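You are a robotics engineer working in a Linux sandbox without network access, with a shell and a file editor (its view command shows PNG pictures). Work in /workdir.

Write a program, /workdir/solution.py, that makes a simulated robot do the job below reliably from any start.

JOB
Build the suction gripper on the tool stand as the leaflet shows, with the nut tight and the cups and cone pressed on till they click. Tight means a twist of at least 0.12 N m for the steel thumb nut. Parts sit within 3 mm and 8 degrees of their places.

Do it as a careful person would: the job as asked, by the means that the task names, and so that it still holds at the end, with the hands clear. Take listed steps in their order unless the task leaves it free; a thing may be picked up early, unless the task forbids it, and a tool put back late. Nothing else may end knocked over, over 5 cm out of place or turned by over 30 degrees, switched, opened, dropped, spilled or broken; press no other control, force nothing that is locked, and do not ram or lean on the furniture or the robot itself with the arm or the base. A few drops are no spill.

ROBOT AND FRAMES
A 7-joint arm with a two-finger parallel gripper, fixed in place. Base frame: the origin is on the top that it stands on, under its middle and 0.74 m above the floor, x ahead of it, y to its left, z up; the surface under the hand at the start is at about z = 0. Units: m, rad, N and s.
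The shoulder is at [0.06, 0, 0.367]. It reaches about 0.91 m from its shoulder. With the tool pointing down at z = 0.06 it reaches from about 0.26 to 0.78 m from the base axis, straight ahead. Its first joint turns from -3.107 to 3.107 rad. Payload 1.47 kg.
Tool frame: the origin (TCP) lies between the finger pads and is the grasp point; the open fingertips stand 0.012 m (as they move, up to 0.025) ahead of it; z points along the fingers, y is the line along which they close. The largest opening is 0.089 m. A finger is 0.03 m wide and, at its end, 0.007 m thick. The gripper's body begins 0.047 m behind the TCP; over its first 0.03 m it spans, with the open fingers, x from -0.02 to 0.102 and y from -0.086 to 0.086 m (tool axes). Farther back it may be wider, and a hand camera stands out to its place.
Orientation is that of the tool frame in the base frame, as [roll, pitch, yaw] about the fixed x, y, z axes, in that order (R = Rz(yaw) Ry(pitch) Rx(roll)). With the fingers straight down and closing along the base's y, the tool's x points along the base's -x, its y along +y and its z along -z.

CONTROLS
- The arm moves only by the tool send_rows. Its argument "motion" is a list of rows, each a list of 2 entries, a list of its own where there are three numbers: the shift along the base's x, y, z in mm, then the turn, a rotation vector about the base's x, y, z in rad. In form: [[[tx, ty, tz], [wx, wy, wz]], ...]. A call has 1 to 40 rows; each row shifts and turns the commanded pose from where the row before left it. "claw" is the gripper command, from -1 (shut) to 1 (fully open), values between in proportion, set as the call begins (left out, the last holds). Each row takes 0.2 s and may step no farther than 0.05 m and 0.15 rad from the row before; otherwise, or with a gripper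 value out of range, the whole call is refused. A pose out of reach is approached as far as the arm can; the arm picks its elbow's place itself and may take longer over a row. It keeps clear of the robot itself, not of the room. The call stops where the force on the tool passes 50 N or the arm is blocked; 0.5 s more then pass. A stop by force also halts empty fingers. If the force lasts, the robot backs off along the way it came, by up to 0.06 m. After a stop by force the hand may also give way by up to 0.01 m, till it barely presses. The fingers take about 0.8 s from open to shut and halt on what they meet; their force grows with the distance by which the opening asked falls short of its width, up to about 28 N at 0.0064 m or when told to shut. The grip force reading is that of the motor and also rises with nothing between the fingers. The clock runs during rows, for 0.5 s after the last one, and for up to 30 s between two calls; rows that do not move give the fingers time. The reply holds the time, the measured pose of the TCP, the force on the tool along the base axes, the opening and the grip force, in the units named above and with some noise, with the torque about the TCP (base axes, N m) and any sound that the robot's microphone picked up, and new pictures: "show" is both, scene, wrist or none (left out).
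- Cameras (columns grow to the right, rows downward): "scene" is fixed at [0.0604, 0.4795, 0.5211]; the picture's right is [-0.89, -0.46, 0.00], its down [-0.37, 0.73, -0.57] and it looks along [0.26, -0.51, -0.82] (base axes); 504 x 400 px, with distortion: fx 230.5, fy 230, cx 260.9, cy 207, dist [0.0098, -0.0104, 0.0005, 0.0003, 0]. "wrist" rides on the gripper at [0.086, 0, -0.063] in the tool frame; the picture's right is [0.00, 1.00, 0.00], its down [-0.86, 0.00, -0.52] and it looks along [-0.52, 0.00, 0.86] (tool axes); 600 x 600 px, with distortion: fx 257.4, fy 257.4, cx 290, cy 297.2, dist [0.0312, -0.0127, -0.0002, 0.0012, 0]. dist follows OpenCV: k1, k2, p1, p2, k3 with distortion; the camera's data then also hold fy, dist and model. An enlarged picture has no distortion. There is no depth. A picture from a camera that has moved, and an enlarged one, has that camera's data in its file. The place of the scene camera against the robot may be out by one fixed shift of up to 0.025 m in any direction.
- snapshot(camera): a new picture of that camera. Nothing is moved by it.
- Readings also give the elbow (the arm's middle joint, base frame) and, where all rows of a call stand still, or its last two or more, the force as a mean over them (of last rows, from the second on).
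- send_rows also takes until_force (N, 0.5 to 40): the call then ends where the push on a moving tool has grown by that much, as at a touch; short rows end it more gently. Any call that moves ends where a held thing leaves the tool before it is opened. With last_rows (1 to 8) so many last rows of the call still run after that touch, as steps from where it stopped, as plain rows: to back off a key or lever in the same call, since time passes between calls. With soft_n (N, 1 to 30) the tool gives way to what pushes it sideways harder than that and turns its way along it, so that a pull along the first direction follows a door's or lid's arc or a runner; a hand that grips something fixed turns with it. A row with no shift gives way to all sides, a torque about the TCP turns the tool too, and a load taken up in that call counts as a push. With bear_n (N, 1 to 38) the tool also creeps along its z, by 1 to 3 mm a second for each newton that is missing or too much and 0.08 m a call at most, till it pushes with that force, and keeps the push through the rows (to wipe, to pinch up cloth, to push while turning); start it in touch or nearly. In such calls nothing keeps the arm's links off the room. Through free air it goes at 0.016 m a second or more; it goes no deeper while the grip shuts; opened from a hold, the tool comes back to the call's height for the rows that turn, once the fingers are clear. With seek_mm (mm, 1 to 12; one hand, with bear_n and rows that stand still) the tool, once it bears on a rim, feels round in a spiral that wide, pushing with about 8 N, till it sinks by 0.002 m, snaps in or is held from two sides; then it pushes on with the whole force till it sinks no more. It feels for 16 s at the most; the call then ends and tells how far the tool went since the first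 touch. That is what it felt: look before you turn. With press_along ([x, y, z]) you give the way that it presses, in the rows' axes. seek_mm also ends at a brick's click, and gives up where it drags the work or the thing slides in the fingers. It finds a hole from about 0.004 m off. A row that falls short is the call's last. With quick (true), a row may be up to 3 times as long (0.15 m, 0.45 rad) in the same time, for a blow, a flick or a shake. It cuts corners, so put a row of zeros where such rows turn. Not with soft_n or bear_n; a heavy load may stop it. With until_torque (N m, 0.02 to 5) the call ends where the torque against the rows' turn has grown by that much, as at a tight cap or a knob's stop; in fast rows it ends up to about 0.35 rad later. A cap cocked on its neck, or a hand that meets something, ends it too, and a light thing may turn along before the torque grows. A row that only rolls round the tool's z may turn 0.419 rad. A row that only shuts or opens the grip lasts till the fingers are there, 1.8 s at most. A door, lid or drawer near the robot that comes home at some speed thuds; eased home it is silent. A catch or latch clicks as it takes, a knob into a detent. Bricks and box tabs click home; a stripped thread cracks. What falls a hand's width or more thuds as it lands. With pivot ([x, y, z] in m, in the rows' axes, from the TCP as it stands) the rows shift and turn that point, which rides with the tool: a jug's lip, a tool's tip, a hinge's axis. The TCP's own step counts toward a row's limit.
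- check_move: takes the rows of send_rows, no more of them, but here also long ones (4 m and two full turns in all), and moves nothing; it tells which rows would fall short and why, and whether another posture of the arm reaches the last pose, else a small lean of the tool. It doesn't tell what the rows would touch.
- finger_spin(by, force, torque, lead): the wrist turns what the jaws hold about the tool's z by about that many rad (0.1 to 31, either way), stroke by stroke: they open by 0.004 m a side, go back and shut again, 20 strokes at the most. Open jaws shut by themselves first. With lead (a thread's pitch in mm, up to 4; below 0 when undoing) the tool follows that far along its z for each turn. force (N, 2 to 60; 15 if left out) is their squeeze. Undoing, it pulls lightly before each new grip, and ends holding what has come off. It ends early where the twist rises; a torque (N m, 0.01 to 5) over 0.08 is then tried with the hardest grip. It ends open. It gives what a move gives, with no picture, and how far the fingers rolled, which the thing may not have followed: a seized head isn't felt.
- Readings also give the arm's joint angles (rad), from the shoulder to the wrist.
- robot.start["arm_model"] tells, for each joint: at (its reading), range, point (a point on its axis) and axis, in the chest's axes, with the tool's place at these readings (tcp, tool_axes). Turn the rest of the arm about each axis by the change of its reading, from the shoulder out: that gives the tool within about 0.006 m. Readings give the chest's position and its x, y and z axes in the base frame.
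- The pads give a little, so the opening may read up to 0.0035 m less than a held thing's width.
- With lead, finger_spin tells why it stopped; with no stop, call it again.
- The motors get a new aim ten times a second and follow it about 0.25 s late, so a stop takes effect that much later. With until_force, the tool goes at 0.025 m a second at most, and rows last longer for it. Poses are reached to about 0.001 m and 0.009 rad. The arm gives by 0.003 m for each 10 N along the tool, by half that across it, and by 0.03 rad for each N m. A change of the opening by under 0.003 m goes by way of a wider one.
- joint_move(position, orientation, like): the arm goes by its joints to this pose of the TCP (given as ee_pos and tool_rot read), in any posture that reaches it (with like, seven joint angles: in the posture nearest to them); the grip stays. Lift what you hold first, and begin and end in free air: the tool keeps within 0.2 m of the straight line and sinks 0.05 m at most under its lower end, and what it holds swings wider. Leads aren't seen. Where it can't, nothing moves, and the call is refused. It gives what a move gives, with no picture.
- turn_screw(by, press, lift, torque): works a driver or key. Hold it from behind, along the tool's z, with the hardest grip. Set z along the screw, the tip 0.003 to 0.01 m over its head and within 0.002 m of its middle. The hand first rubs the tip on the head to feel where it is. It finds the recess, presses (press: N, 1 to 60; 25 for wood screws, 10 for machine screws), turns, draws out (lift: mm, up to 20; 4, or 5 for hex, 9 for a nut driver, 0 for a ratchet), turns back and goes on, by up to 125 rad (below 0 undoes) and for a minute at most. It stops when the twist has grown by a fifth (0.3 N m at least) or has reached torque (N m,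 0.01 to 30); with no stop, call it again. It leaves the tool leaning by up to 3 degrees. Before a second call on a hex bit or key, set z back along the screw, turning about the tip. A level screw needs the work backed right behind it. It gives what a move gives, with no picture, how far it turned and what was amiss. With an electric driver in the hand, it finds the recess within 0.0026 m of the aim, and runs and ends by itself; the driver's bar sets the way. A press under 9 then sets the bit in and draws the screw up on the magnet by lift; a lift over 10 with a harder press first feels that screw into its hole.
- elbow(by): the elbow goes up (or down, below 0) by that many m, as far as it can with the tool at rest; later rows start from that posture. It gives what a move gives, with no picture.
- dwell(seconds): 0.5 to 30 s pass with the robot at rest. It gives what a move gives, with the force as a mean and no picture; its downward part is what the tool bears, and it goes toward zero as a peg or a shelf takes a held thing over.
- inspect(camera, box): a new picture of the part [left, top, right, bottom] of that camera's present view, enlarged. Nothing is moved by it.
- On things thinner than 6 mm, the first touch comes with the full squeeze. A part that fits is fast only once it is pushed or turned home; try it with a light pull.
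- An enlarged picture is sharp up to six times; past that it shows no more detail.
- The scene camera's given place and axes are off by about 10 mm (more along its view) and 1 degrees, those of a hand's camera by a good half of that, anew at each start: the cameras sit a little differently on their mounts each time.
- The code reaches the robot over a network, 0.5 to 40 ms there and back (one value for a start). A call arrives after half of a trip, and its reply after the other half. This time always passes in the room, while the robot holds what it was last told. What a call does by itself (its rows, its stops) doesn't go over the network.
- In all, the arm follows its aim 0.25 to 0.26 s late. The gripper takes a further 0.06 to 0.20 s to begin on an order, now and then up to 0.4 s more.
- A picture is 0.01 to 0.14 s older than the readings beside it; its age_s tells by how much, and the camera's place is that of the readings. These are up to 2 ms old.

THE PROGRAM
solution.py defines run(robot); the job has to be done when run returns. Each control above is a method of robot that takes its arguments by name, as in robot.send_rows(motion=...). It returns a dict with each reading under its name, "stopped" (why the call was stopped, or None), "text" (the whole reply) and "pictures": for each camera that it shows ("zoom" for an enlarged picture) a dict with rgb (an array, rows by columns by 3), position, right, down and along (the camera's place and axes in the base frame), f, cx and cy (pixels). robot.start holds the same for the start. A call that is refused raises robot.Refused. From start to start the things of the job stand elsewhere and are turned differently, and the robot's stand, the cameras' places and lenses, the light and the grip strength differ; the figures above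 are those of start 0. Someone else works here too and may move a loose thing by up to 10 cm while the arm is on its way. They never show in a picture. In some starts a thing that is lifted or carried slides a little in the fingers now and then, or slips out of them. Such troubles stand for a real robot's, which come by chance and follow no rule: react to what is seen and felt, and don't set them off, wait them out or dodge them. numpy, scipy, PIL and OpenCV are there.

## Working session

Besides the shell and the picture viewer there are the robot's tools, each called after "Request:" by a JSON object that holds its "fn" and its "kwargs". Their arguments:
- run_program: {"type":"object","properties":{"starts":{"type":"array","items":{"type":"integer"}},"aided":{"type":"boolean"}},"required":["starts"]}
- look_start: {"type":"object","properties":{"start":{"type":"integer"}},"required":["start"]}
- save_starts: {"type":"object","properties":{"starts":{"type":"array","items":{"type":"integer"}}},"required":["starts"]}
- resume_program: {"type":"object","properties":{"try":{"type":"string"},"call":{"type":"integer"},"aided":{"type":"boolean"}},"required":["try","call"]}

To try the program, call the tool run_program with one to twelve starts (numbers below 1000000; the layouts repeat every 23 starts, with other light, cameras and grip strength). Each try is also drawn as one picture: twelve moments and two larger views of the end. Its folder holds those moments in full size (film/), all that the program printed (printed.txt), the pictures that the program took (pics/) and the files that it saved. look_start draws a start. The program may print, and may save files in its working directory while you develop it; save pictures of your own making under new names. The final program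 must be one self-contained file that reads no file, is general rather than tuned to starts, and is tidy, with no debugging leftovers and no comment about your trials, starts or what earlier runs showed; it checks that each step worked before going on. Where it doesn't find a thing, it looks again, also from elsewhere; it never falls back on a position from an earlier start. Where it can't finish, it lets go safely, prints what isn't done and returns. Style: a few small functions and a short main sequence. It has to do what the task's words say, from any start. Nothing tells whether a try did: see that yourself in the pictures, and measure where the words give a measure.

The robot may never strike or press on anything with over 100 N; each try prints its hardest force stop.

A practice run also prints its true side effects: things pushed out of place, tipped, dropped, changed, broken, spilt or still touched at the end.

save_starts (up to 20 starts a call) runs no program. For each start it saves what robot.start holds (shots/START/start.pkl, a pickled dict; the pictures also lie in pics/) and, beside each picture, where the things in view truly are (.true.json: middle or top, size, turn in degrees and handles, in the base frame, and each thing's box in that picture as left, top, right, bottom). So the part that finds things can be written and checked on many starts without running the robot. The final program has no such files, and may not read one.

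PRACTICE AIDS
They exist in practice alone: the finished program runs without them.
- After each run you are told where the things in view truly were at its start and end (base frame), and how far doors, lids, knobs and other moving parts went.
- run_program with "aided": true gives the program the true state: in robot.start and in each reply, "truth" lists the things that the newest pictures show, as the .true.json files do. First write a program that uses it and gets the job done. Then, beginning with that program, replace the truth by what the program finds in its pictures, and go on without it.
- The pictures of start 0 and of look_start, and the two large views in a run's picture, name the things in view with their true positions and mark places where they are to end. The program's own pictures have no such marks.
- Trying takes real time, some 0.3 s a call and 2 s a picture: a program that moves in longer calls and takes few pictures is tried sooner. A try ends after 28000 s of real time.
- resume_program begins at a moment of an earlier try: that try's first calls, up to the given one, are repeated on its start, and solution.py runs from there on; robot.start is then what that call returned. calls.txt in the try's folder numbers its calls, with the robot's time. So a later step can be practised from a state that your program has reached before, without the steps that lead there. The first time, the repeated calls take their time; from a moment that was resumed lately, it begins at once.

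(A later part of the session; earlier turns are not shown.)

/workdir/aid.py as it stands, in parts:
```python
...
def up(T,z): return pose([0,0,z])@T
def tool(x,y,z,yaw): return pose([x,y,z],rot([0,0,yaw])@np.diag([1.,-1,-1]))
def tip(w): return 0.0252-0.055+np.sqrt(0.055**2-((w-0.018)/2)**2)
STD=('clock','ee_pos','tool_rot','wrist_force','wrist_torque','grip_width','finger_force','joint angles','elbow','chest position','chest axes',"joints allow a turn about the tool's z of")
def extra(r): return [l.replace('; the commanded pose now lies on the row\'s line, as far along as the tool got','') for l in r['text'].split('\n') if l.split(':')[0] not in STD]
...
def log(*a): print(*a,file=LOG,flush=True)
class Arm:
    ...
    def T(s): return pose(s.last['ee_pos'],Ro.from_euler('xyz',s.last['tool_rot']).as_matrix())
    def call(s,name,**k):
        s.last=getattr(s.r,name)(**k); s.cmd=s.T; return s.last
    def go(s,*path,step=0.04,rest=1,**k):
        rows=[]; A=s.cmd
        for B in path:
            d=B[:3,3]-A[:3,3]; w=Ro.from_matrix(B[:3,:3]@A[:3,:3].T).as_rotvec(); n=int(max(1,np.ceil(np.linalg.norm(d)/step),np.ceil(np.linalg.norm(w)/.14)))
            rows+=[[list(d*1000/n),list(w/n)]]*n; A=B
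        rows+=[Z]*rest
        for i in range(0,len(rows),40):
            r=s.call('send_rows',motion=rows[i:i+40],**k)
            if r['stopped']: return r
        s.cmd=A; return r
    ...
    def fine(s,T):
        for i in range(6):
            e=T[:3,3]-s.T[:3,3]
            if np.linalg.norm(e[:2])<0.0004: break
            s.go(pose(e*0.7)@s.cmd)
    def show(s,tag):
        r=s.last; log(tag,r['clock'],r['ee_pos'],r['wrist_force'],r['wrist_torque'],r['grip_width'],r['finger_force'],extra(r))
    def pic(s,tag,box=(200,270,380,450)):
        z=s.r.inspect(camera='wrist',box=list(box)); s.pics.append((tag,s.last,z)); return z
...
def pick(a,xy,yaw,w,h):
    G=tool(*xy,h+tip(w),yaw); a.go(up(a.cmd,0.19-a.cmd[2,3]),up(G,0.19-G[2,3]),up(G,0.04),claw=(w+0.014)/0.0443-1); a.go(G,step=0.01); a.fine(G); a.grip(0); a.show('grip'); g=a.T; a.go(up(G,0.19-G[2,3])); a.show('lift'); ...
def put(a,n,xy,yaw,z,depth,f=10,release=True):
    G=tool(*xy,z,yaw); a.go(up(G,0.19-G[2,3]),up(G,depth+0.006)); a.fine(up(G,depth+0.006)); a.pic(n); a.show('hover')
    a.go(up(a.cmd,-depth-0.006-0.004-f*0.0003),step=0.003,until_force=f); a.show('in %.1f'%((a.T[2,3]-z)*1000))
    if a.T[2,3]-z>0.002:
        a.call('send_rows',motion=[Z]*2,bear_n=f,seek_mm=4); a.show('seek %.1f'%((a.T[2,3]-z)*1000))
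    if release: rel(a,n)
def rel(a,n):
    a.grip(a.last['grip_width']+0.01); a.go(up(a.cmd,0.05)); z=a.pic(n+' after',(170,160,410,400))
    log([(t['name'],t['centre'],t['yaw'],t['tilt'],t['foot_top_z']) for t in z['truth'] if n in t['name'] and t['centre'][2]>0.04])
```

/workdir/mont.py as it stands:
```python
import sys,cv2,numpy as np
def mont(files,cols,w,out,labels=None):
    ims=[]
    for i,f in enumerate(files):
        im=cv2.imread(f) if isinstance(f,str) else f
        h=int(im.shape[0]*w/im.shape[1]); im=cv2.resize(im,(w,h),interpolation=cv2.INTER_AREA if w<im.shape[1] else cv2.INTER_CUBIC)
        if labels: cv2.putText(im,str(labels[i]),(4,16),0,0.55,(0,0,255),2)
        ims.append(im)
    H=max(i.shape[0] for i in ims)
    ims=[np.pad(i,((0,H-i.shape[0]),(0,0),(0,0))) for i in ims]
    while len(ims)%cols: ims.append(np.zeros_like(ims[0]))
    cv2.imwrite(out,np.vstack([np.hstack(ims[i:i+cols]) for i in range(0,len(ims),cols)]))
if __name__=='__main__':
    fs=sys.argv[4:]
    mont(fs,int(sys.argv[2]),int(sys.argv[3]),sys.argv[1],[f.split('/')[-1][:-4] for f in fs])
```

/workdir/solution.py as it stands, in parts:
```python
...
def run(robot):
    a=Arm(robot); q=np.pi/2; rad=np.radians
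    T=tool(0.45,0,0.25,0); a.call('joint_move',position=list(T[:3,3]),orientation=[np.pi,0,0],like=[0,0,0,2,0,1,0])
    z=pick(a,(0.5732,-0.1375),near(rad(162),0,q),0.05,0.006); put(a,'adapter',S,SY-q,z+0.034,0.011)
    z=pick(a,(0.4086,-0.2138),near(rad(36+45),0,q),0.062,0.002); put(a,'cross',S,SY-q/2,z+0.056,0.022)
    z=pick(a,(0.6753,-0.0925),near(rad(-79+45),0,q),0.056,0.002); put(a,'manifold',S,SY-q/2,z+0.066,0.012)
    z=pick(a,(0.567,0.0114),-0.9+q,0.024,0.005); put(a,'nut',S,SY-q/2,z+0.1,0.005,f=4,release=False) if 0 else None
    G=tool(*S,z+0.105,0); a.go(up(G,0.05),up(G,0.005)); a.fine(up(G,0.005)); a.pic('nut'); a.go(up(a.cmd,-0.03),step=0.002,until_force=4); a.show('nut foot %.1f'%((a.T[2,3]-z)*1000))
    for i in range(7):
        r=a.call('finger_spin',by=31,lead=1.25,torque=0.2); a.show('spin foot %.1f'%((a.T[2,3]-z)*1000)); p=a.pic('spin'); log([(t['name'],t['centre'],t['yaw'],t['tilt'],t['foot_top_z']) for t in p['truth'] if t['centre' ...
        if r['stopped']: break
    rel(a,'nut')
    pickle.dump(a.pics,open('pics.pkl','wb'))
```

Request:
{"fn": "run_program", "kwargs": {"starts": [3], "aided": true}}

```text
start 3: the program ran to its end; ended at 116 s after 71 calls; force stops 0; side effects: none; picture: runs/010_start3/film.png
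truly, at the start (base frame, m): wrist adapter middle [0.573, -0.138, 0.036], turned 162.0 degrees; gripper cross middle [0.408, -0.214, 0.025], turned 36.0 degrees; vacuum manifold middle [0.675, -0.093, 0.007], turned -79.0 degrees; filter sleeve middle [0.338, 0.295, 0.013], turned -43.0 degrees; air bridge middle [0.448, -0.006, 0.014], turned 162.0 degrees; filter sleeve middle [0.197, 0.219, 0.013], turned 102.0 degrees; air bridge middle [0.52, 0.04, 0.014], turned 30.0 degrees; filter sleeve middle [0.367, 0.094, 0.013], turned 45.0 degrees; air bridge middle [0.308, 0.322, 0.014], turned 74.0 degrees; filter sleeve middle [0.178, 0.329, 0.013], turned 52.0 degrees; air bridge middle [0.404, 0.242, 0.014], turned -43.0 degrees; steel thumb nut middle [0.567, 0.011, 0.007], turned 8.0 degrees; centring cone middle [0.635, -0.29, 0.014], turned -137.0 degrees; suction cup middle [0.25, 0.014, 0.015], turned 118.0 degrees; suction cup middle [0.081, 0.335, 0.015], turned -154.0 degrees; suction cup middle [0.468, 0.11, 0.015], turned 57.0 degrees
truly, at the end (base frame, m): wrist adapter middle [0.359, -0.013, 0.07], turned 135.0 degrees; gripper cross middle [0.359, -0.013, 0.081], turned 45.0 degrees; vacuum manifold middle [0.359, -0.013, 0.073], turned -45.0 degrees; filter sleeve middle [0.338, 0.295, 0.013], turned -43.0 degrees; air bridge middle [0.448, -0.006, 0.014], turned 162.0 degrees; filter sleeve middle [0.197, 0.219, 0.013], turned 102.0 degrees; air bridge middle [0.52, 0.04, 0.014], turned 30.0 degrees; filter sleeve middle [0.367, 0.094, 0.013], turned 45.0 degrees; air bridge middle [0.308, 0.322, 0.014], turned 74.0 degrees; filter sleeve middle [0.178, 0.329, 0.013], turned 52.0 degrees; air bridge middle [0.404, 0.242, 0.014], turned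 -43.0 degrees; steel thumb nut middle [0.359, -0.013, 0.094], turned 164.0 degrees; centring cone middle [0.635, -0.29, 0.014], turned -137.0 degrees; suction cup middle [0.25, 0.014, 0.015], turned 118.0 degrees; suction cup middle [0.081, 0.335, 0.015], turned -154.0 degrees; suction cup middle [0.468, 0.11, 0.015], turned 57.0 degrees
```

```bash
cd /workdir; D=$(ls -d runs/* | tail -1); cat $D/log.txt; tail -1 $D/calls.txt; python3 mont.py view/a.png 6 320 $D/pics/*zoom.png
```

```text
grip 12.4 [0.573, -0.1376, 0.0286] [0.1, -0.3, 0.5] [0.0, -0.03, 0.0] 0.0503 27.6 ['mean force: [-0.29, 0.15, 0.1]']
lift 14.1 [0.5735, -0.1398, 0.1917] [0.2, 1.4, -1.2] [0.02, 0.0, 0.0] 0.0503 28.0 []
hover 22.2 [0.358, -0.0117, 0.0797] [0.1, 0.4, -2.2] [-0.01, 0.02, 0.02] 0.0503 27.8 []
in 8.8 23.7 [0.3593, -0.0125, 0.0714] [-1.0, -0.5, -0.1] [-0.03, 0.04, 0.0] 0.0503 27.5 ['stopped in row 5: the force on the tool changed by as much as was asked']
seek -0.1 26.5 [0.3586, -0.0127, 0.0625] [-0.3, -0.1, -0.1] [0.04, -0.03, 0.0] 0.0503 28.1 ['mean force: [-1.62, -0.18, 4.56]', 'the tool went since the first touch: [-0.0006, 0.0, -0.0088]', 'stopped in row 2: it sank and bears again, or is held from two sides; the commanded pose is now the measured one']
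[('wrist adapter', [0.359, -0.012, 0.07], 136.0, 0, [0.034, 0.105])]
grip 36.0 [0.4082, -0.2138, 0.0227] [-0.6, -0.5, -0.6] [0.13, -0.08, 0.0] 0.0621 27.8 ['mean force: [-0.23, -0.12, 0.6]']
lift 37.7 [0.4068, -0.2127, 0.187] [-0.9, 0.0, -2.4] [-0.04, 0.01, -0.01] 0.0621 28.0 []
hover 45.6 [0.3588, -0.0127, 0.1072] [0.5, -0.2, -2.3] [-0.04, 0.01, 0.0] 0.0621 27.3 []
in 19.4 47.1 [0.3597, -0.0123, 0.0981] [-0.3, -0.1, -2.4] [-0.01, -0.03, 0.01] 0.0621 27.3 ['stopped in row 5: the force on the tool changed by as much as was asked']
seek -0.2 50.1 [0.3594, -0.0126, 0.0785] [0.4, 0.2, -2.1] [0.01, 0.0, 0.02] 0.0621 27.6 ['mean force: [-1.37, 0.3, 2.09]', 'the tool went since the first touch: [-0.0004, -0.0003, -0.0195]', 'stopped in row 2: it sank and bears again, or is held from two sides; the commanded pose is now the measured one']
[('gripper cross', [0.359, -0.013, 0.081], 45.0, 0, [0.056, 0.106])]
grip 59.4 [0.6752, -0.0928, 0.0239] [-0.2, -0.2, -0.8] [0.02, 0.0, 0.02] 0.0562 27.2 ['mean force: [-0.01, 0.13, 0.29]']
lift 61.1 [0.6747, -0.0935, 0.187] [0.2, -0.1, -0.8] [-0.02, 0.0, -0.01] 0.0562 27.2 []
hover 69.7 [0.3595, -0.012, 0.1084] [0.0, -0.7, -0.6] [0.06, 0.01, 0.01] 0.0562 27.2 []
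in 9.8 71.3 [0.3591, -0.0117, 0.0997] [-0.6, 0.0, -1.1] [0.01, 0.0, 0.01] 0.0562 27.6 ['stopped in row 5: the force on the tool changed by as much as was asked']
seek 0.1 77.6 [0.3596, -0.0134, 0.09] [-0.2, 2.3, 1.3] [0.04, -0.01, 0.03] 0.0562 27.7 ['mean force: [-0.17, -0.13, 6.5]', 'the tool went since the first touch: [0.0005, -0.0012, 0.0001]', 'stopped in row 2: it sank and bears again, or is held from two sides; the commanded pose is now the measured one']
[('vacuum manifold', [0.359, -0.013, 0.073], -45.0, 0, [0.066, 0.079])]
grip 87.9 [0.5667, 0.0112, 0.0304] [0.4, 0.3, -0.9] [-0.01, 0.0, -0.02] 0.0236 27.9 ['mean force: [-0.08, -0.23, -0.15]']
lift 89.4 [0.5678, 0.0096, 0.1925] [-0.8, -0.1, -0.2] [-0.02, -0.02, 0.0] 0.0236 28.2 []
nut foot 103.9 94.3 [0.3598, -0.0125, 0.1343] [-0.7, -0.1, 0.1] [-0.04, -0.03, -0.01] 0.0236 28.5 ['stopped in row 6: the force on the tool changed by as much as was asked']
spin foot 100.7 113.2 [0.3593, -0.0132, 0.1311] [0.5, -0.6, -0.2] [-0.02, 0.03, 0.0] 0.0002 22.8 ['mean force: [0.03, 0.1, 0.08]', 'fingers rolled: 2.793', 'strokes: 2', 'stopped: the grip shut on nothing']
[('wrist adapter', [0.359, -0.013, 0.07], 135.0, 0, [0.034, 0.105]), ('gripper cross', [0.359, -0.013, 0.081], 45.0, 0, [0.056, 0.106]), ('vacuum manifold', [0.359, -0.013, 0.073], -45.0, 0, [0.066, 0.079]), ('steel thumb nut', [0.359, -0.013, 0.094], 164.0, 0, [0.087, 0.101])]
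[('steel thumb nut', [0.359, -0.013, 0.094], 164.0, 0, [0.087, 0.101])]
71 115.6 s inspect
```

View /workdir/view/a.png

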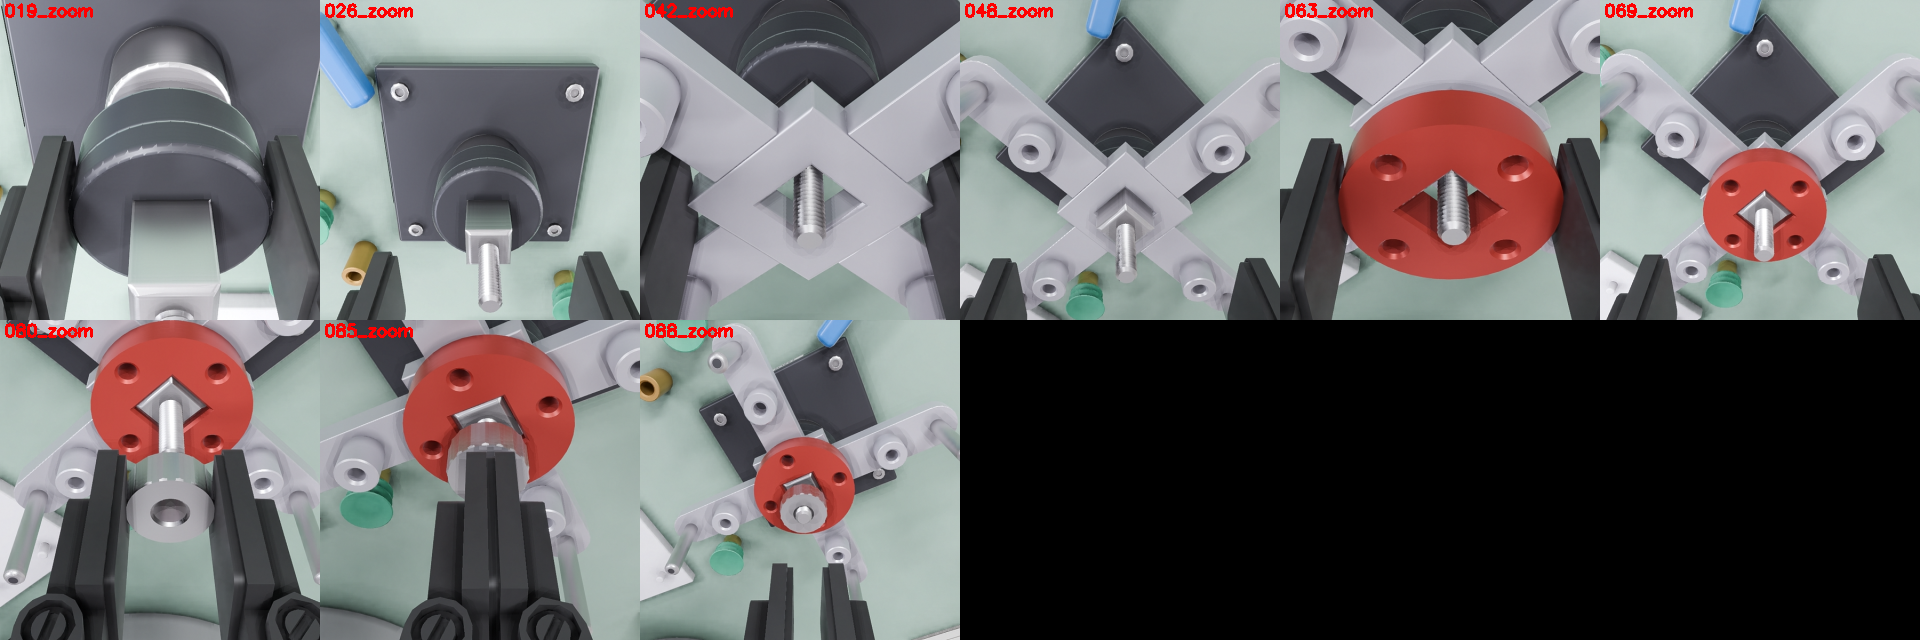

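```bash
cd /workdir; tail -10 runs/010_start3/calls.txt | tr '\n' ';'; cat aid.py > solution.py; cat >> solution.py <<'E'
def put(a,n,xy,yaw,z,depth,f=10,release=True):
    G=tool(*xy,z,yaw); a.go(up(G,0.19-G[2,3]),up(G,depth+0.003)); a.fine(up(G,depth+0.003)); a.pic(n); a.show('hover')
    a.call('send_rows',motion=[Z]*2,bear_n=f,seek_mm=3); a.show('seek %.1f'%((a.T[2,3]-z)*1000))
    if release: rel(a,n)
def run(robot):
    a=Arm(robot); q=np.pi/2; rad=np.radians; z=0.0304; S=np.array([0.3591,-0.0127])
    a.call('send_rows',motion=[Z]*2,bear_n=5,seek_mm=3); a.show('nut foot %.1f'%((a.T[2,3]-z)*1000))
    for i in range(4):
        r=a.call('finger_spin',by=31,lead=1.25,torque=0.2); a.show('spin foot %.1f'%((a.T[2,3]-z)*1000)); p=a.pic('spin'); log([(t['name'],t['centre'],t['yaw'],t['tilt']) for t in p['truth'] if t['centre'][2]>0.04],r['joint angles'])
        if r['stopped']: break
    rel(a,'nut')
    d=lambda k,r:S+r*np.array([np.cos(SY+k*q),np.sin(SY+k*q)])
    z=pick(a,(0.5197,0.040),rad(30),0.012,0.015); put(a,'bridge',d(0,0.036),SY,z+0.068,0.011)
    z=pick(a,(0.404,0.242),rad(-43),0.012,0.015); put(a,'bridge',d(-1,0.036),SY-q,z+0.068,0.011)
    z=pick(a,(0.338,0.295),SY,0.016,0.012); put(a,'sleeve',d(0,0.079),SY,z+0.066,0.04)
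    z=pick(a,(0.081,0.335),q,0.027,0.012); put(a,'cup',d(0,0.079),SY,z+0.093,0.013,release=False)
    for f in (15,20,25,30): a.call('send_rows',motion=[Z]*3,bear_n=f); a.show('press %.1f'%((a.T[2,3]-z)*1000))
    rel(a,'cup')
    z=pick(a,(0.6348,-0.2898),0,0.016,0.004); put(a,'cone',S,0,z+0.093,0.012,release=False)
    for f in (15,20,25,30): a.call('send_rows',motion=[Z]*3,bear_n=f); a.show('press %.1f'%((a.T[2,3]-z)*1000))
    rel(a,'cone')
    pickle.dump(a.pics,open('pics.pkl','wb'))
E
```

```text
62 89.4 s send_rows;63 91.7 s send_rows;64 92.6 s send_rows;65 92.6 s inspect;66 94.3 s send_rows;67 113.2 s finger_spin;68 113.2 s inspect;69 114.5 s send_rows;70 115.6 s send_rows;71 115.6 s inspect;
```

Request:
{"fn": "resume_program", "kwargs": {"try": "runs/010_start3", "call": 65, "aided": true}}

```text
start 3: the program ran to its end; ended at 455 s after 112 calls; force stops 0; side effects: none; picture: runs/011_start3/film.png
truly, at the start (base frame, m): wrist adapter middle [0.573, -0.138, 0.036], turned 162.0 degrees; gripper cross middle [0.408, -0.214, 0.025], turned 36.0 degrees; vacuum manifold middle [0.675, -0.093, 0.007], turned -79.0 degrees; filter sleeve middle [0.338, 0.295, 0.013], turned -43.0 degrees; air bridge middle [0.448, -0.006, 0.014], turned 162.0 degrees; filter sleeve middle [0.197, 0.219, 0.013], turned 102.0 degrees; air bridge middle [0.52, 0.04, 0.014], turned 30.0 degrees; filter sleeve middle [0.367, 0.094, 0.013], turned 45.0 degrees; air bridge middle [0.308, 0.322, 0.014], turned 74.0 degrees; filter sleeve middle [0.178, 0.329, 0.013], turned 52.0 degrees; air bridge middle [0.404, 0.242, 0.014], turned -43.0 degrees; steel thumb nut middle [0.567, 0.011, 0.007], turned 8.0 degrees; centring cone middle [0.635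, -0.29, 0.014], turned -137.0 degrees; suction cup middle [0.25, 0.014, 0.015], turned 118.0 degrees; suction cup middle [0.081, 0.335, 0.015], turned -154.0 degrees; suction cup middle [0.468, 0.11, 0.015], turned 57.0 degrees
truly, at the end (base frame, m): wrist adapter middle [0.412, 0.056, 0.036], turned 120.0 degrees; gripper cross middle [0.412, 0.056, 0.047], turned 30.0 degrees; vacuum manifold middle [0.412, 0.056, 0.039], turned -60.0 degrees; filter sleeve middle [0.48, 0.096, 0.045], turned -50.0 degrees; air bridge middle [0.456, 0.018, 0.006], turned 162.0 degrees; filter sleeve middle [0.197, 0.219, 0.013], turned 102.0 degrees; air bridge middle [0.443, 0.074, 0.048], turned 30.0 degrees; filter sleeve middle [0.377, 0.101, 0.008], turned 124.0 degrees; air bridge middle [0.308, 0.322, 0.014], turned 74.0 degrees; filter sleeve middle [0.178, 0.329, 0.013], turned 52.0 degrees; air bridge middle [0.43, 0.025, 0.048], turned -60.0 degrees; steel thumb nut middle [0.412, 0.056, 0.052], turned -73.0 degrees; centring cone middle [0.36, -0.013, 0.059], turned -136.0 degrees; suction cup middle [0.25, 0.014, 0.015], turned 118.0 degrees; suction cup middle [0.535, -0.198, 0.012], turned -152.0 degrees; suction cup middle [0.472, 0.123, 0.015], turned 86.0 degrees
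```

```bash
cd /workdir; D=$(ls -d runs/* | tail -1); grep -v '^lift' $D/log.txt | sed 's/; the commanded pose is now the measured one//'; tail -1 $D/calls.txt; python3 mont.py view/a.png 7 270 $(ls $D/pics/*zoom.png | tail -14)
```

```text
nut foot 86.7 103.5 [0.3559, -0.0125, 0.1171] [0.9, -0.2, -0.7] [0.03, -0.01, -0.01] 0.0236 28.1 ['mean force: [-0.1, -0.34, 3.24]', 'the tool went since the first touch: [-0.0031, -0.0006, 0.0003]', 'stopped in row 2: it sank and bears again, or is held from two sides']
spin foot 84.6 163.8 [0.3589, -0.0119, 0.115] [0.4, 0.0, 0.0] [-0.02, 0.01, 0.03] 0.0358 0.0 ['mean force: [0.13, -0.1, -0.06]', 'fingers rolled: 18.5', 'strokes: 7']
[('wrist adapter', [0.359, -0.012, 0.07], 133.0, 0), ('gripper cross', [0.359, -0.012, 0.081], 43.0, 0), ('vacuum manifold', [0.359, -0.013, 0.073], -47.0, 0), ('steel thumb nut', [0.359, -0.012, 0.09], -12.0, 0)] [-0.187, -0.049, 0.154, 2.876, 0.021, 0.291, 2.751]
spin foot 81.0 232.2 [0.3569, -0.0121, 0.1114] [0.0, -0.5, 0.1] [0.01, 0.02, -0.02] 0.0358 0.1 ['mean force: [0.41, 0.07, 0.01]', 'fingers rolled: 18.85', 'strokes: 7']
[('wrist adapter', [0.359, -0.012, 0.07], 133.0, 0), ('gripper cross', [0.359, -0.012, 0.081], 43.0, 0), ('vacuum manifold', [0.359, -0.012, 0.073], -47.0, 0), ('steel thumb nut', [0.359, -0.012, 0.087], -11.0, 0)] [-0.169, -0.035, 0.133, 2.878, -0.012, 0.283, 2.791]
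spin foot 81.2 253.9 [0.3582, -0.0126, 0.1116] [0.0, 1.1, -0.1] [0.01, 0.05, 0.02] 0.0358 0.1 ['mean force: [0.23, -0.2, -0.12]', 'fingers rolled: 0.838', 'strokes: 2', 'stopped: the twist at the wrist rose to the torque asked for']
[('wrist adapter', [0.359, -0.012, 0.07], 133.0, 0), ('gripper cross', [0.359, -0.012, 0.081], 43.0, 0), ('vacuum manifold', [0.359, -0.012, 0.073], -47.0, 0), ('steel thumb nut', [0.359, -0.012, 0.086], -60.0, 0)] [-0.031, -0.033, -0.01, 2.876, -0.024, 0.278, -0.293]
[('steel thumb nut', [0.359, -0.012, 0.086], -60.0, 0, [0.079, 0.093])]
grip 267.3 [0.5193, 0.041, 0.0396] [-0.1, -0.9, 0.4] [0.03, 0.0, -0.01] 0.0121 28.3 ['mean force: [0.1, 0.06, 0.41]']
hover 276.1 [0.385, 0.0125, 0.1218] [-0.4, -0.6, -0.4] [0.02, -0.01, 0.04] 0.0121 28.0 []
seek -0.2 294.2 [0.3864, 0.0113, 0.1074] [-1.5, 6.6, 6.6] [0.15, 0.13, -0.07] 0.0121 28.2 ['mean force: [-0.62, 0.88, 7.53]', 'the tool went since the first touch: [0.0011, -0.0017, 0.0002]']
[('air bridge', [0.386, 0.012, 0.082], 44.0, 0, [0.068, 0.095])]
grip 305.8 [0.404, 0.242, 0.0403] [0.6, 0.6, -0.6] [0.02, 0.03, 0.02] 0.0118 27.7 ['mean force: [0.25, 0.02, -0.08]']
hover 311.8 [0.3844, -0.0381, 0.1216] [-0.5, 0.4, 0.2] [-0.01, 0.03, -0.01] 0.0118 28.2 []
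seek -0.9 329.7 [0.3863, -0.0388, 0.1074] [-3.6, 3.6, 7.4] [0.26, 0.28, -0.07] 0.0118 28.0 ['mean force: [-0.84, 0.3, 7.35]', 'the tool went since the first touch: [0.0015, -0.0015, -0.0006]']
[('air bridge', [0.384, 0.013, 0.082], 46.0, 0, [0.068, 0.095]), ('air bridge', [0.385, -0.038, 0.082], -44.0, 0, [0.068, 0.095])]
grip 340.4 [0.3383, 0.2952, 0.0361] [0.2, 0.7, -0.2] [-0.01, -0.02, -0.02] 0.0162 27.8 ['mean force: [0.0, 0.01, -0.15]']
hover 349.8 [0.4155, 0.0426, 0.1445] [-0.3, -0.9, -0.8] [-0.01, 0.0, -0.02] 0.0162 27.8 []
seek -36.7 361.7 [0.4241, 0.0528, 0.0654] [0.7, 1.4, 0.1] [0.05, 0.0, 0.0] 0.0162 27.8 ['mean force: [1.2, 1.19, 3.39]', 'the tool went since the first touch: [0.0067, 0.009, -0.0317]']
[]
grip 376.9 [0.0804, 0.3353, 0.037] [0.2, 0.4, 0.4] [0.02, 0.03, 0.02] 0.0267 28.0 ['mean force: [0.29, 0.03, 0.2]']
hover 385.5 [0.4146, 0.043, 0.1463] [-0.5, 0.5, -0.7] [0.0, 0.0, -0.02] 0.0267 28.1 []
seek -17.4 404.4 [0.4171, 0.0422, 0.1126] [-1.0, -0.9, 7.8] [0.03, 0.08, -0.01] 0.0267 28.2 ['mean force: [-0.76, -0.66, 6.98]', 'the tool went since the first touch: [0.0016, -0.0012, -0.0005]']
press 75.2 405.5 [0.4198, 0.0426, 0.1122] [-2.1, -1.3, 14.9] [0.06, 0.07, 0.0] 0.0267 28.0 ['mean force: [-1.28, -0.77, 12.91]']
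press 70.5 406.6 [0.4178, 0.0408, 0.1075] [-3.1, -2.7, 13.0] [0.1, 0.03, 0.05] 0.0267 28.0 ['mean force: [-2.17, -2.14, 14.7]']
press 61.3 407.7 [0.4161, 0.041, 0.0983] [-4.0, -3.0, 11.4] [0.17, 0.01, 0.08] 0.0262 27.8 ['mean force: [-4.87, -4.24, 13.7]']
press 57.7 408.8 [0.4197, 0.0379, 0.0947] [-5.9, -10.4, 24.8] [0.07, -0.27, 0.14] 0.0262 27.9 ['mean force: [-5.25, -9.36, 23.15]']
[]
grip 424.5 [0.6355, -0.2897, 0.0283] [0.6, 0.0, 0.5] [0.01, -0.01, 0.0] 0.0163 28.0 ['mean force: [0.05, -0.23, 0.18]']
hover 433.6 [0.3591, -0.0123, 0.1366] [0.6, -0.4, -0.2] [0.0, 0.0, 0.0] 0.0163 28.3 []
seek -47.9 447.1 [0.3601, -0.0129, 0.0734] [0.4, -1.0, -0.8] [0.02, 0.01, -0.03] 0.0163 28.2 ['mean force: [-0.85, -0.41, 5.73]', 'the tool went since the first touch: [0.0002, -0.0011, -0.0384]', 'stopped in row 2: it sank and bears again, or is held from two sides']
press 44.6 448.2 [0.3605, -0.0129, 0.0729] [-4.9, 0.2, 14.5] [-0.02, 0.09, 0.0] 0.0163 27.4 ['mean force: [-4.95, 0.15, 14.88]']
press 44.0 449.3 [0.3609, -0.0129, 0.0723] [-4.7, 0.5, 17.4] [-0.03, 0.14, 0.01] 0.0163 28.2 ['mean force: [-5.36, 0.17, 18.5]']
press 41.7 450.4 [0.3613, -0.0131, 0.07] [-6.5, -1.0, 23.4] [-0.11, 0.11, -0.02] 0.0163 28.2 ['mean force: [-4.91, 0.07, 21.43]']
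press 41.7 451.5 [0.3614, -0.0131, 0.07] [-7.8, -0.2, 30.0] [-0.1, 0.18, -0.05] 0.0163 28.2 ['mean force: [-7.83, 0.03, 29.47]']
[('centring cone', [0.36, -0.013, 0.059], -136.0, 0, [0.045, 0.072])]
177 454.6 s inspect
```

View /workdir/view/a.png

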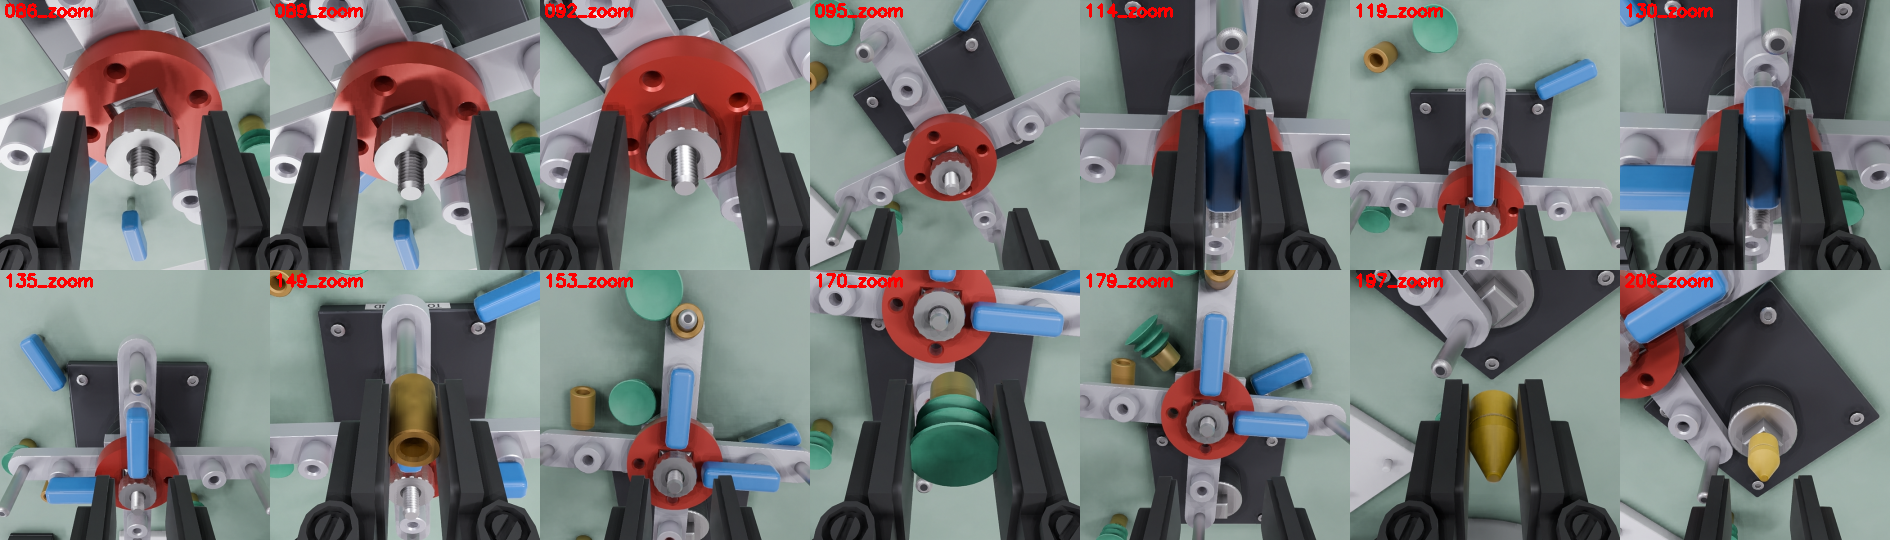

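```bash
cd /workdir && ls && cat aid.py && cat solution.py | tail -120 && ls runs
```

```text
aid.py
base.py
geo.py
geo0.pkl
geo1.pkl
geo2.py
geo3.py
mont.py
pics
runs
shots
solution.py
start0
t1.py
t2.py
t3.py
view
vis0.py
import numpy as np, cv2, pickle
from scipy.spatial.transform import Rotation as Ro
inv=np.linalg.inv
def rot(v): return cv2.Rodrigues(np.asarray(v,float))[0]
def pose(p=(0,0,0),R=np.eye(3)):
    T=np.eye(4); T[:3,:3]=R; T[:3,3]=p; return T
def apply(T,P): return np.asarray(P)@T[:3,:3].T+T[:3,3]
def up(T,z): return pose([0,0,z])@T
def tool(x,y,z,yaw): return pose([x,y,z],rot([0,0,yaw])@np.diag([1.,-1,-1]))
def tip(w): return 0.0252-0.055+np.sqrt(0.055**2-((w-0.018)/2)**2)
STD=('clock','ee_pos','tool_rot','wrist_force','wrist_torque','grip_width','finger_force','joint angles','elbow','chest position','chest axes',"joints allow a turn about the tool's z of")
def extra(r): return [l.replace('; the commanded pose now lies on the row\'s line, as far along as the tool got','') for l in r['text'].split('\n') if l.split(':')[0] not in STD]
Z=[[0,0,0],[0,0,0]]
LOG=open('log.txt','w')
def log(*a): print(*a,file=LOG,flush=True)
class Arm:
    def __init__(s,robot): s.r=robot; s.last=robot.start; s.cmd=s.T; s.pics=[]
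    @property
    def T(s): return pose(s.last['ee_pos'],Ro.from_euler('xyz',s.last['tool_rot']).as_matrix())
    def call(s,name,**k):
        s.last=getattr(s.r,name)(**k); s.cmd=s.T; return s.last
    def go(s,*path,step=0.04,rest=1,**k):
        rows=[]; A=s.cmd
        for B in path:
            d=B[:3,3]-A[:3,3]; w=Ro.from_matrix(B[:3,:3]@A[:3,:3].T).as_rotvec(); n=int(max(1,np.ceil(np.linalg.norm(d)/step),np.ceil(np.linalg.norm(w)/.14)))
            rows+=[[list(d*1000/n),list(w/n)]]*n; A=B
        rows+=[Z]*rest
        for i in range(0,len(rows),40):
            r=s.call('send_rows',motion=rows[i:i+40],**k)
            if r['stopped']: return r
        s.cmd=A; return r
    def grip(s,w): return s.go(claw=float(np.clip(w/0.0443-1,-1,1)),rest=3)
    def fine(s,T):
        for i in range(6):
            e=T[:3,3]-s.T[:3,3]
            if np.linalg.norm(e[:2])<0.0004: break
            s.go(pose(e*0.7)@s.cmd)
    def show(s,tag):
        r=s.last; log(tag,r['clock'],r['ee_pos'],r['wrist_force'],r['wrist_torque'],r['grip_width'],r['finger_force'],extra(r))
    def pic(s,tag,box=(200,270,380,450)):
        z=s.r.inspect(camera='wrist',box=list(box)); s.pics.append((tag,s.last,z)); return z
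def near(y,want,per): return want+(y-want+per/2)%per-per/2
S=np.array([0.3590,-0.0120]); SY=np.radians(45.2)
def pick(a,xy,yaw,w,h):
    G=tool(*xy,h+tip(w),yaw); a.go(up(a.cmd,0.19-a.cmd[2,3]),up(G,0.19-G[2,3]),up(G,0.04),claw=(w+0.014)/0.0443-1); a.go(G,step=0.01); a.fine(G); a.grip(0); a.show('grip'); g=a.T; a.go(up(G,0.19-G[2,3])); a.show('lift'); return g[2,3]
def put(a,n,xy,yaw,z,depth,f=10,release=True):
    G=tool(*xy,z,yaw); a.go(up(G,0.19-G[2,3]),up(G,depth+0.006)); a.fine(up(G,depth+0.006)); a.pic(n); a.show('hover')
    a.go(up(a.cmd,-depth-0.006-0.004-f*0.0003),step=0.003,until_force=f); a.show('in %.1f'%((a.T[2,3]-z)*1000))
    if a.T[2,3]-z>0.002:
        a.call('send_rows',motion=[Z]*2,bear_n=f,seek_mm=4); a.show('seek %.1f'%((a.T[2,3]-z)*1000))
    if release: rel(a,n)
def rel(a,n):
    a.grip(a.last['grip_width']+0.01); a.go(up(a.cmd,0.05)); z=a.pic(n+' after',(170,160,410,400))
    log([(t['name'],t['centre'],t['yaw'],t['tilt'],t['foot_top_z']) for t in z['truth'] if n in t['name'] and t['centre'][2]>0.04])
import numpy as np, cv2, pickle
from scipy.spatial.transform import Rotation as Ro
inv=np.linalg.inv
def rot(v): return cv2.Rodrigues(np.asarray(v,float))[0]
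def pose(p=(0,0,0),R=np.eye(3)):
    T=np.eye(4); T[:3,:3]=R; T[:3,3]=p; return T
def apply(T,P): return np.asarray(P)@T[:3,:3].T+T[:3,3]
def up(T,z): return pose([0,0,z])@T
def tool(x,y,z,yaw): return pose([x,y,z],rot([0,0,yaw])@np.diag([1.,-1,-1]))
def tip(w): return 0.0252-0.055+np.sqrt(0.055**2-((w-0.018)/2)**2)
STD=('clock','ee_pos','tool_rot','wrist_force','wrist_torque','grip_width','finger_force','joint angles','elbow','chest position','chest axes',"joints allow a turn about the tool's z of")
def extra(r): return [l.replace('; the commanded pose now lies on the row\'s line, as far along as the tool got','') for l in r['text'].split('\n') if l.split(':')[0] not in STD]
Z=[[0,0,0],[0,0,0]]
LOG=open('log.txt','w')
def log(*a): print(*a,file=LOG,flush=True)
class Arm:
    def __init__(s,robot): s.r=robot; s.last=robot.start; s.cmd=s.T; s.pics=[]
    @property
    def T(s): return pose(s.last['ee_pos'],Ro.from_euler('xyz',s.last['tool_rot']).as_matrix())
    def call(s,name,**k):
        s.last=getattr(s.r,name)(**k); s.cmd=s.T; return s.last
    def go(s,*path,step=0.04,rest=1,**k):
        rows=[]; A=s.cmd
        for B in path:
            d=B[:3,3]-A[:3,3]; w=Ro.from_matrix(B[:3,:3]@A[:3,:3].T).as_rotvec(); n=int(max(1,np.ceil(np.linalg.norm(d)/step),np.ceil(np.linalg.norm(w)/.14)))
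            rows+=[[list(d*1000/n),list(w/n)]]*n; A=B
        rows+=[Z]*rest
        for i in range(0,len(rows),40):
            r=s.call('send_rows',motion=rows[i:i+40],**k)
            if r['stopped']: return r
        s.cmd=A; return r
    def grip(s,w): return s.go(claw=float(np.clip(w/0.0443-1,-1,1)),rest=3)
    def fine(s,T):
        for i in range(6):
            e=T[:3,3]-s.T[:3,3]
            if np.linalg.norm(e[:2])<0.0004: break
            s.go(pose(e*0.7)@s.cmd)
    def show(s,tag):
        r=s.last; log(tag,r['clock'],r['ee_pos'],r['wrist_force'],r['wrist_torque'],r['grip_width'],r['finger_force'],extra(r))
    def pic(s,tag,box=(200,270,380,450)):
        z=s.r.inspect(camera='wrist',box=list(box)); s.pics.append((tag,s.last,z)); return z
def near(y,want,per): return want+(y-want+per/2)%per-per/2
S=np.array([0.3590,-0.0120]); SY=np.radians(45.2)
def pick(a,xy,yaw,w,h):
    G=tool(*xy,h+tip(w),yaw); a.go(up(a.cmd,0.19-a.cmd[2,3]),up(G,0.19-G[2,3]),up(G,0.04),claw=(w+0.014)/0.0443-1); a.go(G,step=0.01); a.fine(G); a.grip(0); a.show('grip'); g=a.T; a.go(up(G,0.19-G[2,3])); a.show('lift'); return g[2,3]
def put(a,n,xy,yaw,z,depth,f=10,release=True):
    G=tool(*xy,z,yaw); a.go(up(G,0.19-G[2,3]),up(G,depth+0.006)); a.fine(up(G,depth+0.006)); a.pic(n); a.show('hover')
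    a.go(up(a.cmd,-depth-0.006-0.004-f*0.0003),step=0.003,until_force=f); a.show('in %.1f'%((a.T[2,3]-z)*1000))
    if a.T[2,3]-z>0.002:
        a.call('send_rows',motion=[Z]*2,bear_n=f,seek_mm=4); a.show('seek %.1f'%((a.T[2,3]-z)*1000))
    if release: rel(a,n)
def rel(a,n):
    a.grip(a.last['grip_width']+0.01); a.go(up(a.cmd,0.05)); z=a.pic(n+' after',(170,160,410,400))
    log([(t['name'],t['centre'],t['yaw'],t['tilt'],t['foot_top_z']) for t in z['truth'] if n in t['name'] and t['centre'][2]>0.04])
def put(a,n,xy,yaw,z,depth,f=10,release=True):
    G=tool(*xy,z,yaw); a.go(up(G,0.19-G[2,3]),up(G,depth+0.003)); a.fine(up(G,depth+0.003)); a.pic(n); a.show('hover')
    a.call('send_rows',motion=[Z]*2,bear_n=f,seek_mm=3); a.show('seek %.1f'%((a.T[2,3]-z)*1000))
    if release: rel(a,n)
def run(robot):
    a=Arm(robot); q=np.pi/2; rad=np.radians; z=0.0304; S=np.array([0.3591,-0.0127])
    a.call('send_rows',motion=[Z]*2,bear_n=5,seek_mm=3); a.show('nut foot %.1f'%((a.T[2,3]-z)*1000))
    for i in range(4):
        r=a.call('finger_spin',by=31,lead=1.25,torque=0.2); a.show('spin foot %.1f'%((a.T[2,3]-z)*1000)); p=a.pic('spin'); log([(t['name'],t['centre'],t['yaw'],t['tilt']) for t in p['truth'] if t['centre'][2]>0.04],r['joint angles'])
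        if r['stopped']: break
    rel(a,'nut')
    d=lambda k,r:S+r*np.array([np.cos(SY+k*q),np.sin(SY+k*q)])
    z=pick(a,(0.5197,0.040),rad(30),0.012,0.015); put(a,'bridge',d(0,0.036),SY,z+0.068,0.011)
    z=pick(a,(0.404,0.242),rad(-43),0.012,0.015); put(a,'bridge',d(-1,0.036),SY-q,z+0.068,0.011)
    z=pick(a,(0.338,0.295),SY,0.016,0.012); put(a,'sleeve',d(0,0.079),SY,z+0.066,0.04)
    z=pick(a,(0.081,0.335),q,0.027,0.012); put(a,'cup',d(0,0.079),SY,z+0.093,0.013,release=False)
    for f in (15,20,25,30): a.call('send_rows',motion=[Z]*3,bear_n=f); a.show('press %.1f'%((a.T[2,3]-z)*1000))
    rel(a,'cup')
    z=pick(a,(0.6348,-0.2898),0,0.016,0.004); put(a,'cone',S,0,z+0.093,0.012,release=False)
    for f in (15,20,25,30): a.call('send_rows',motion=[Z]*3,bear_n=f); a.show('press %.1f'%((a.T[2,3]-z)*1000))
    rel(a,'cone')
    pickle.dump(a.pics,open('pics.pkl','wb'))
002_start1
004_start11
005_start3
006_start3
007_start3
008_start1
008_start11
008_start14
008_start5
009_start24
010_start3
011_start3
```

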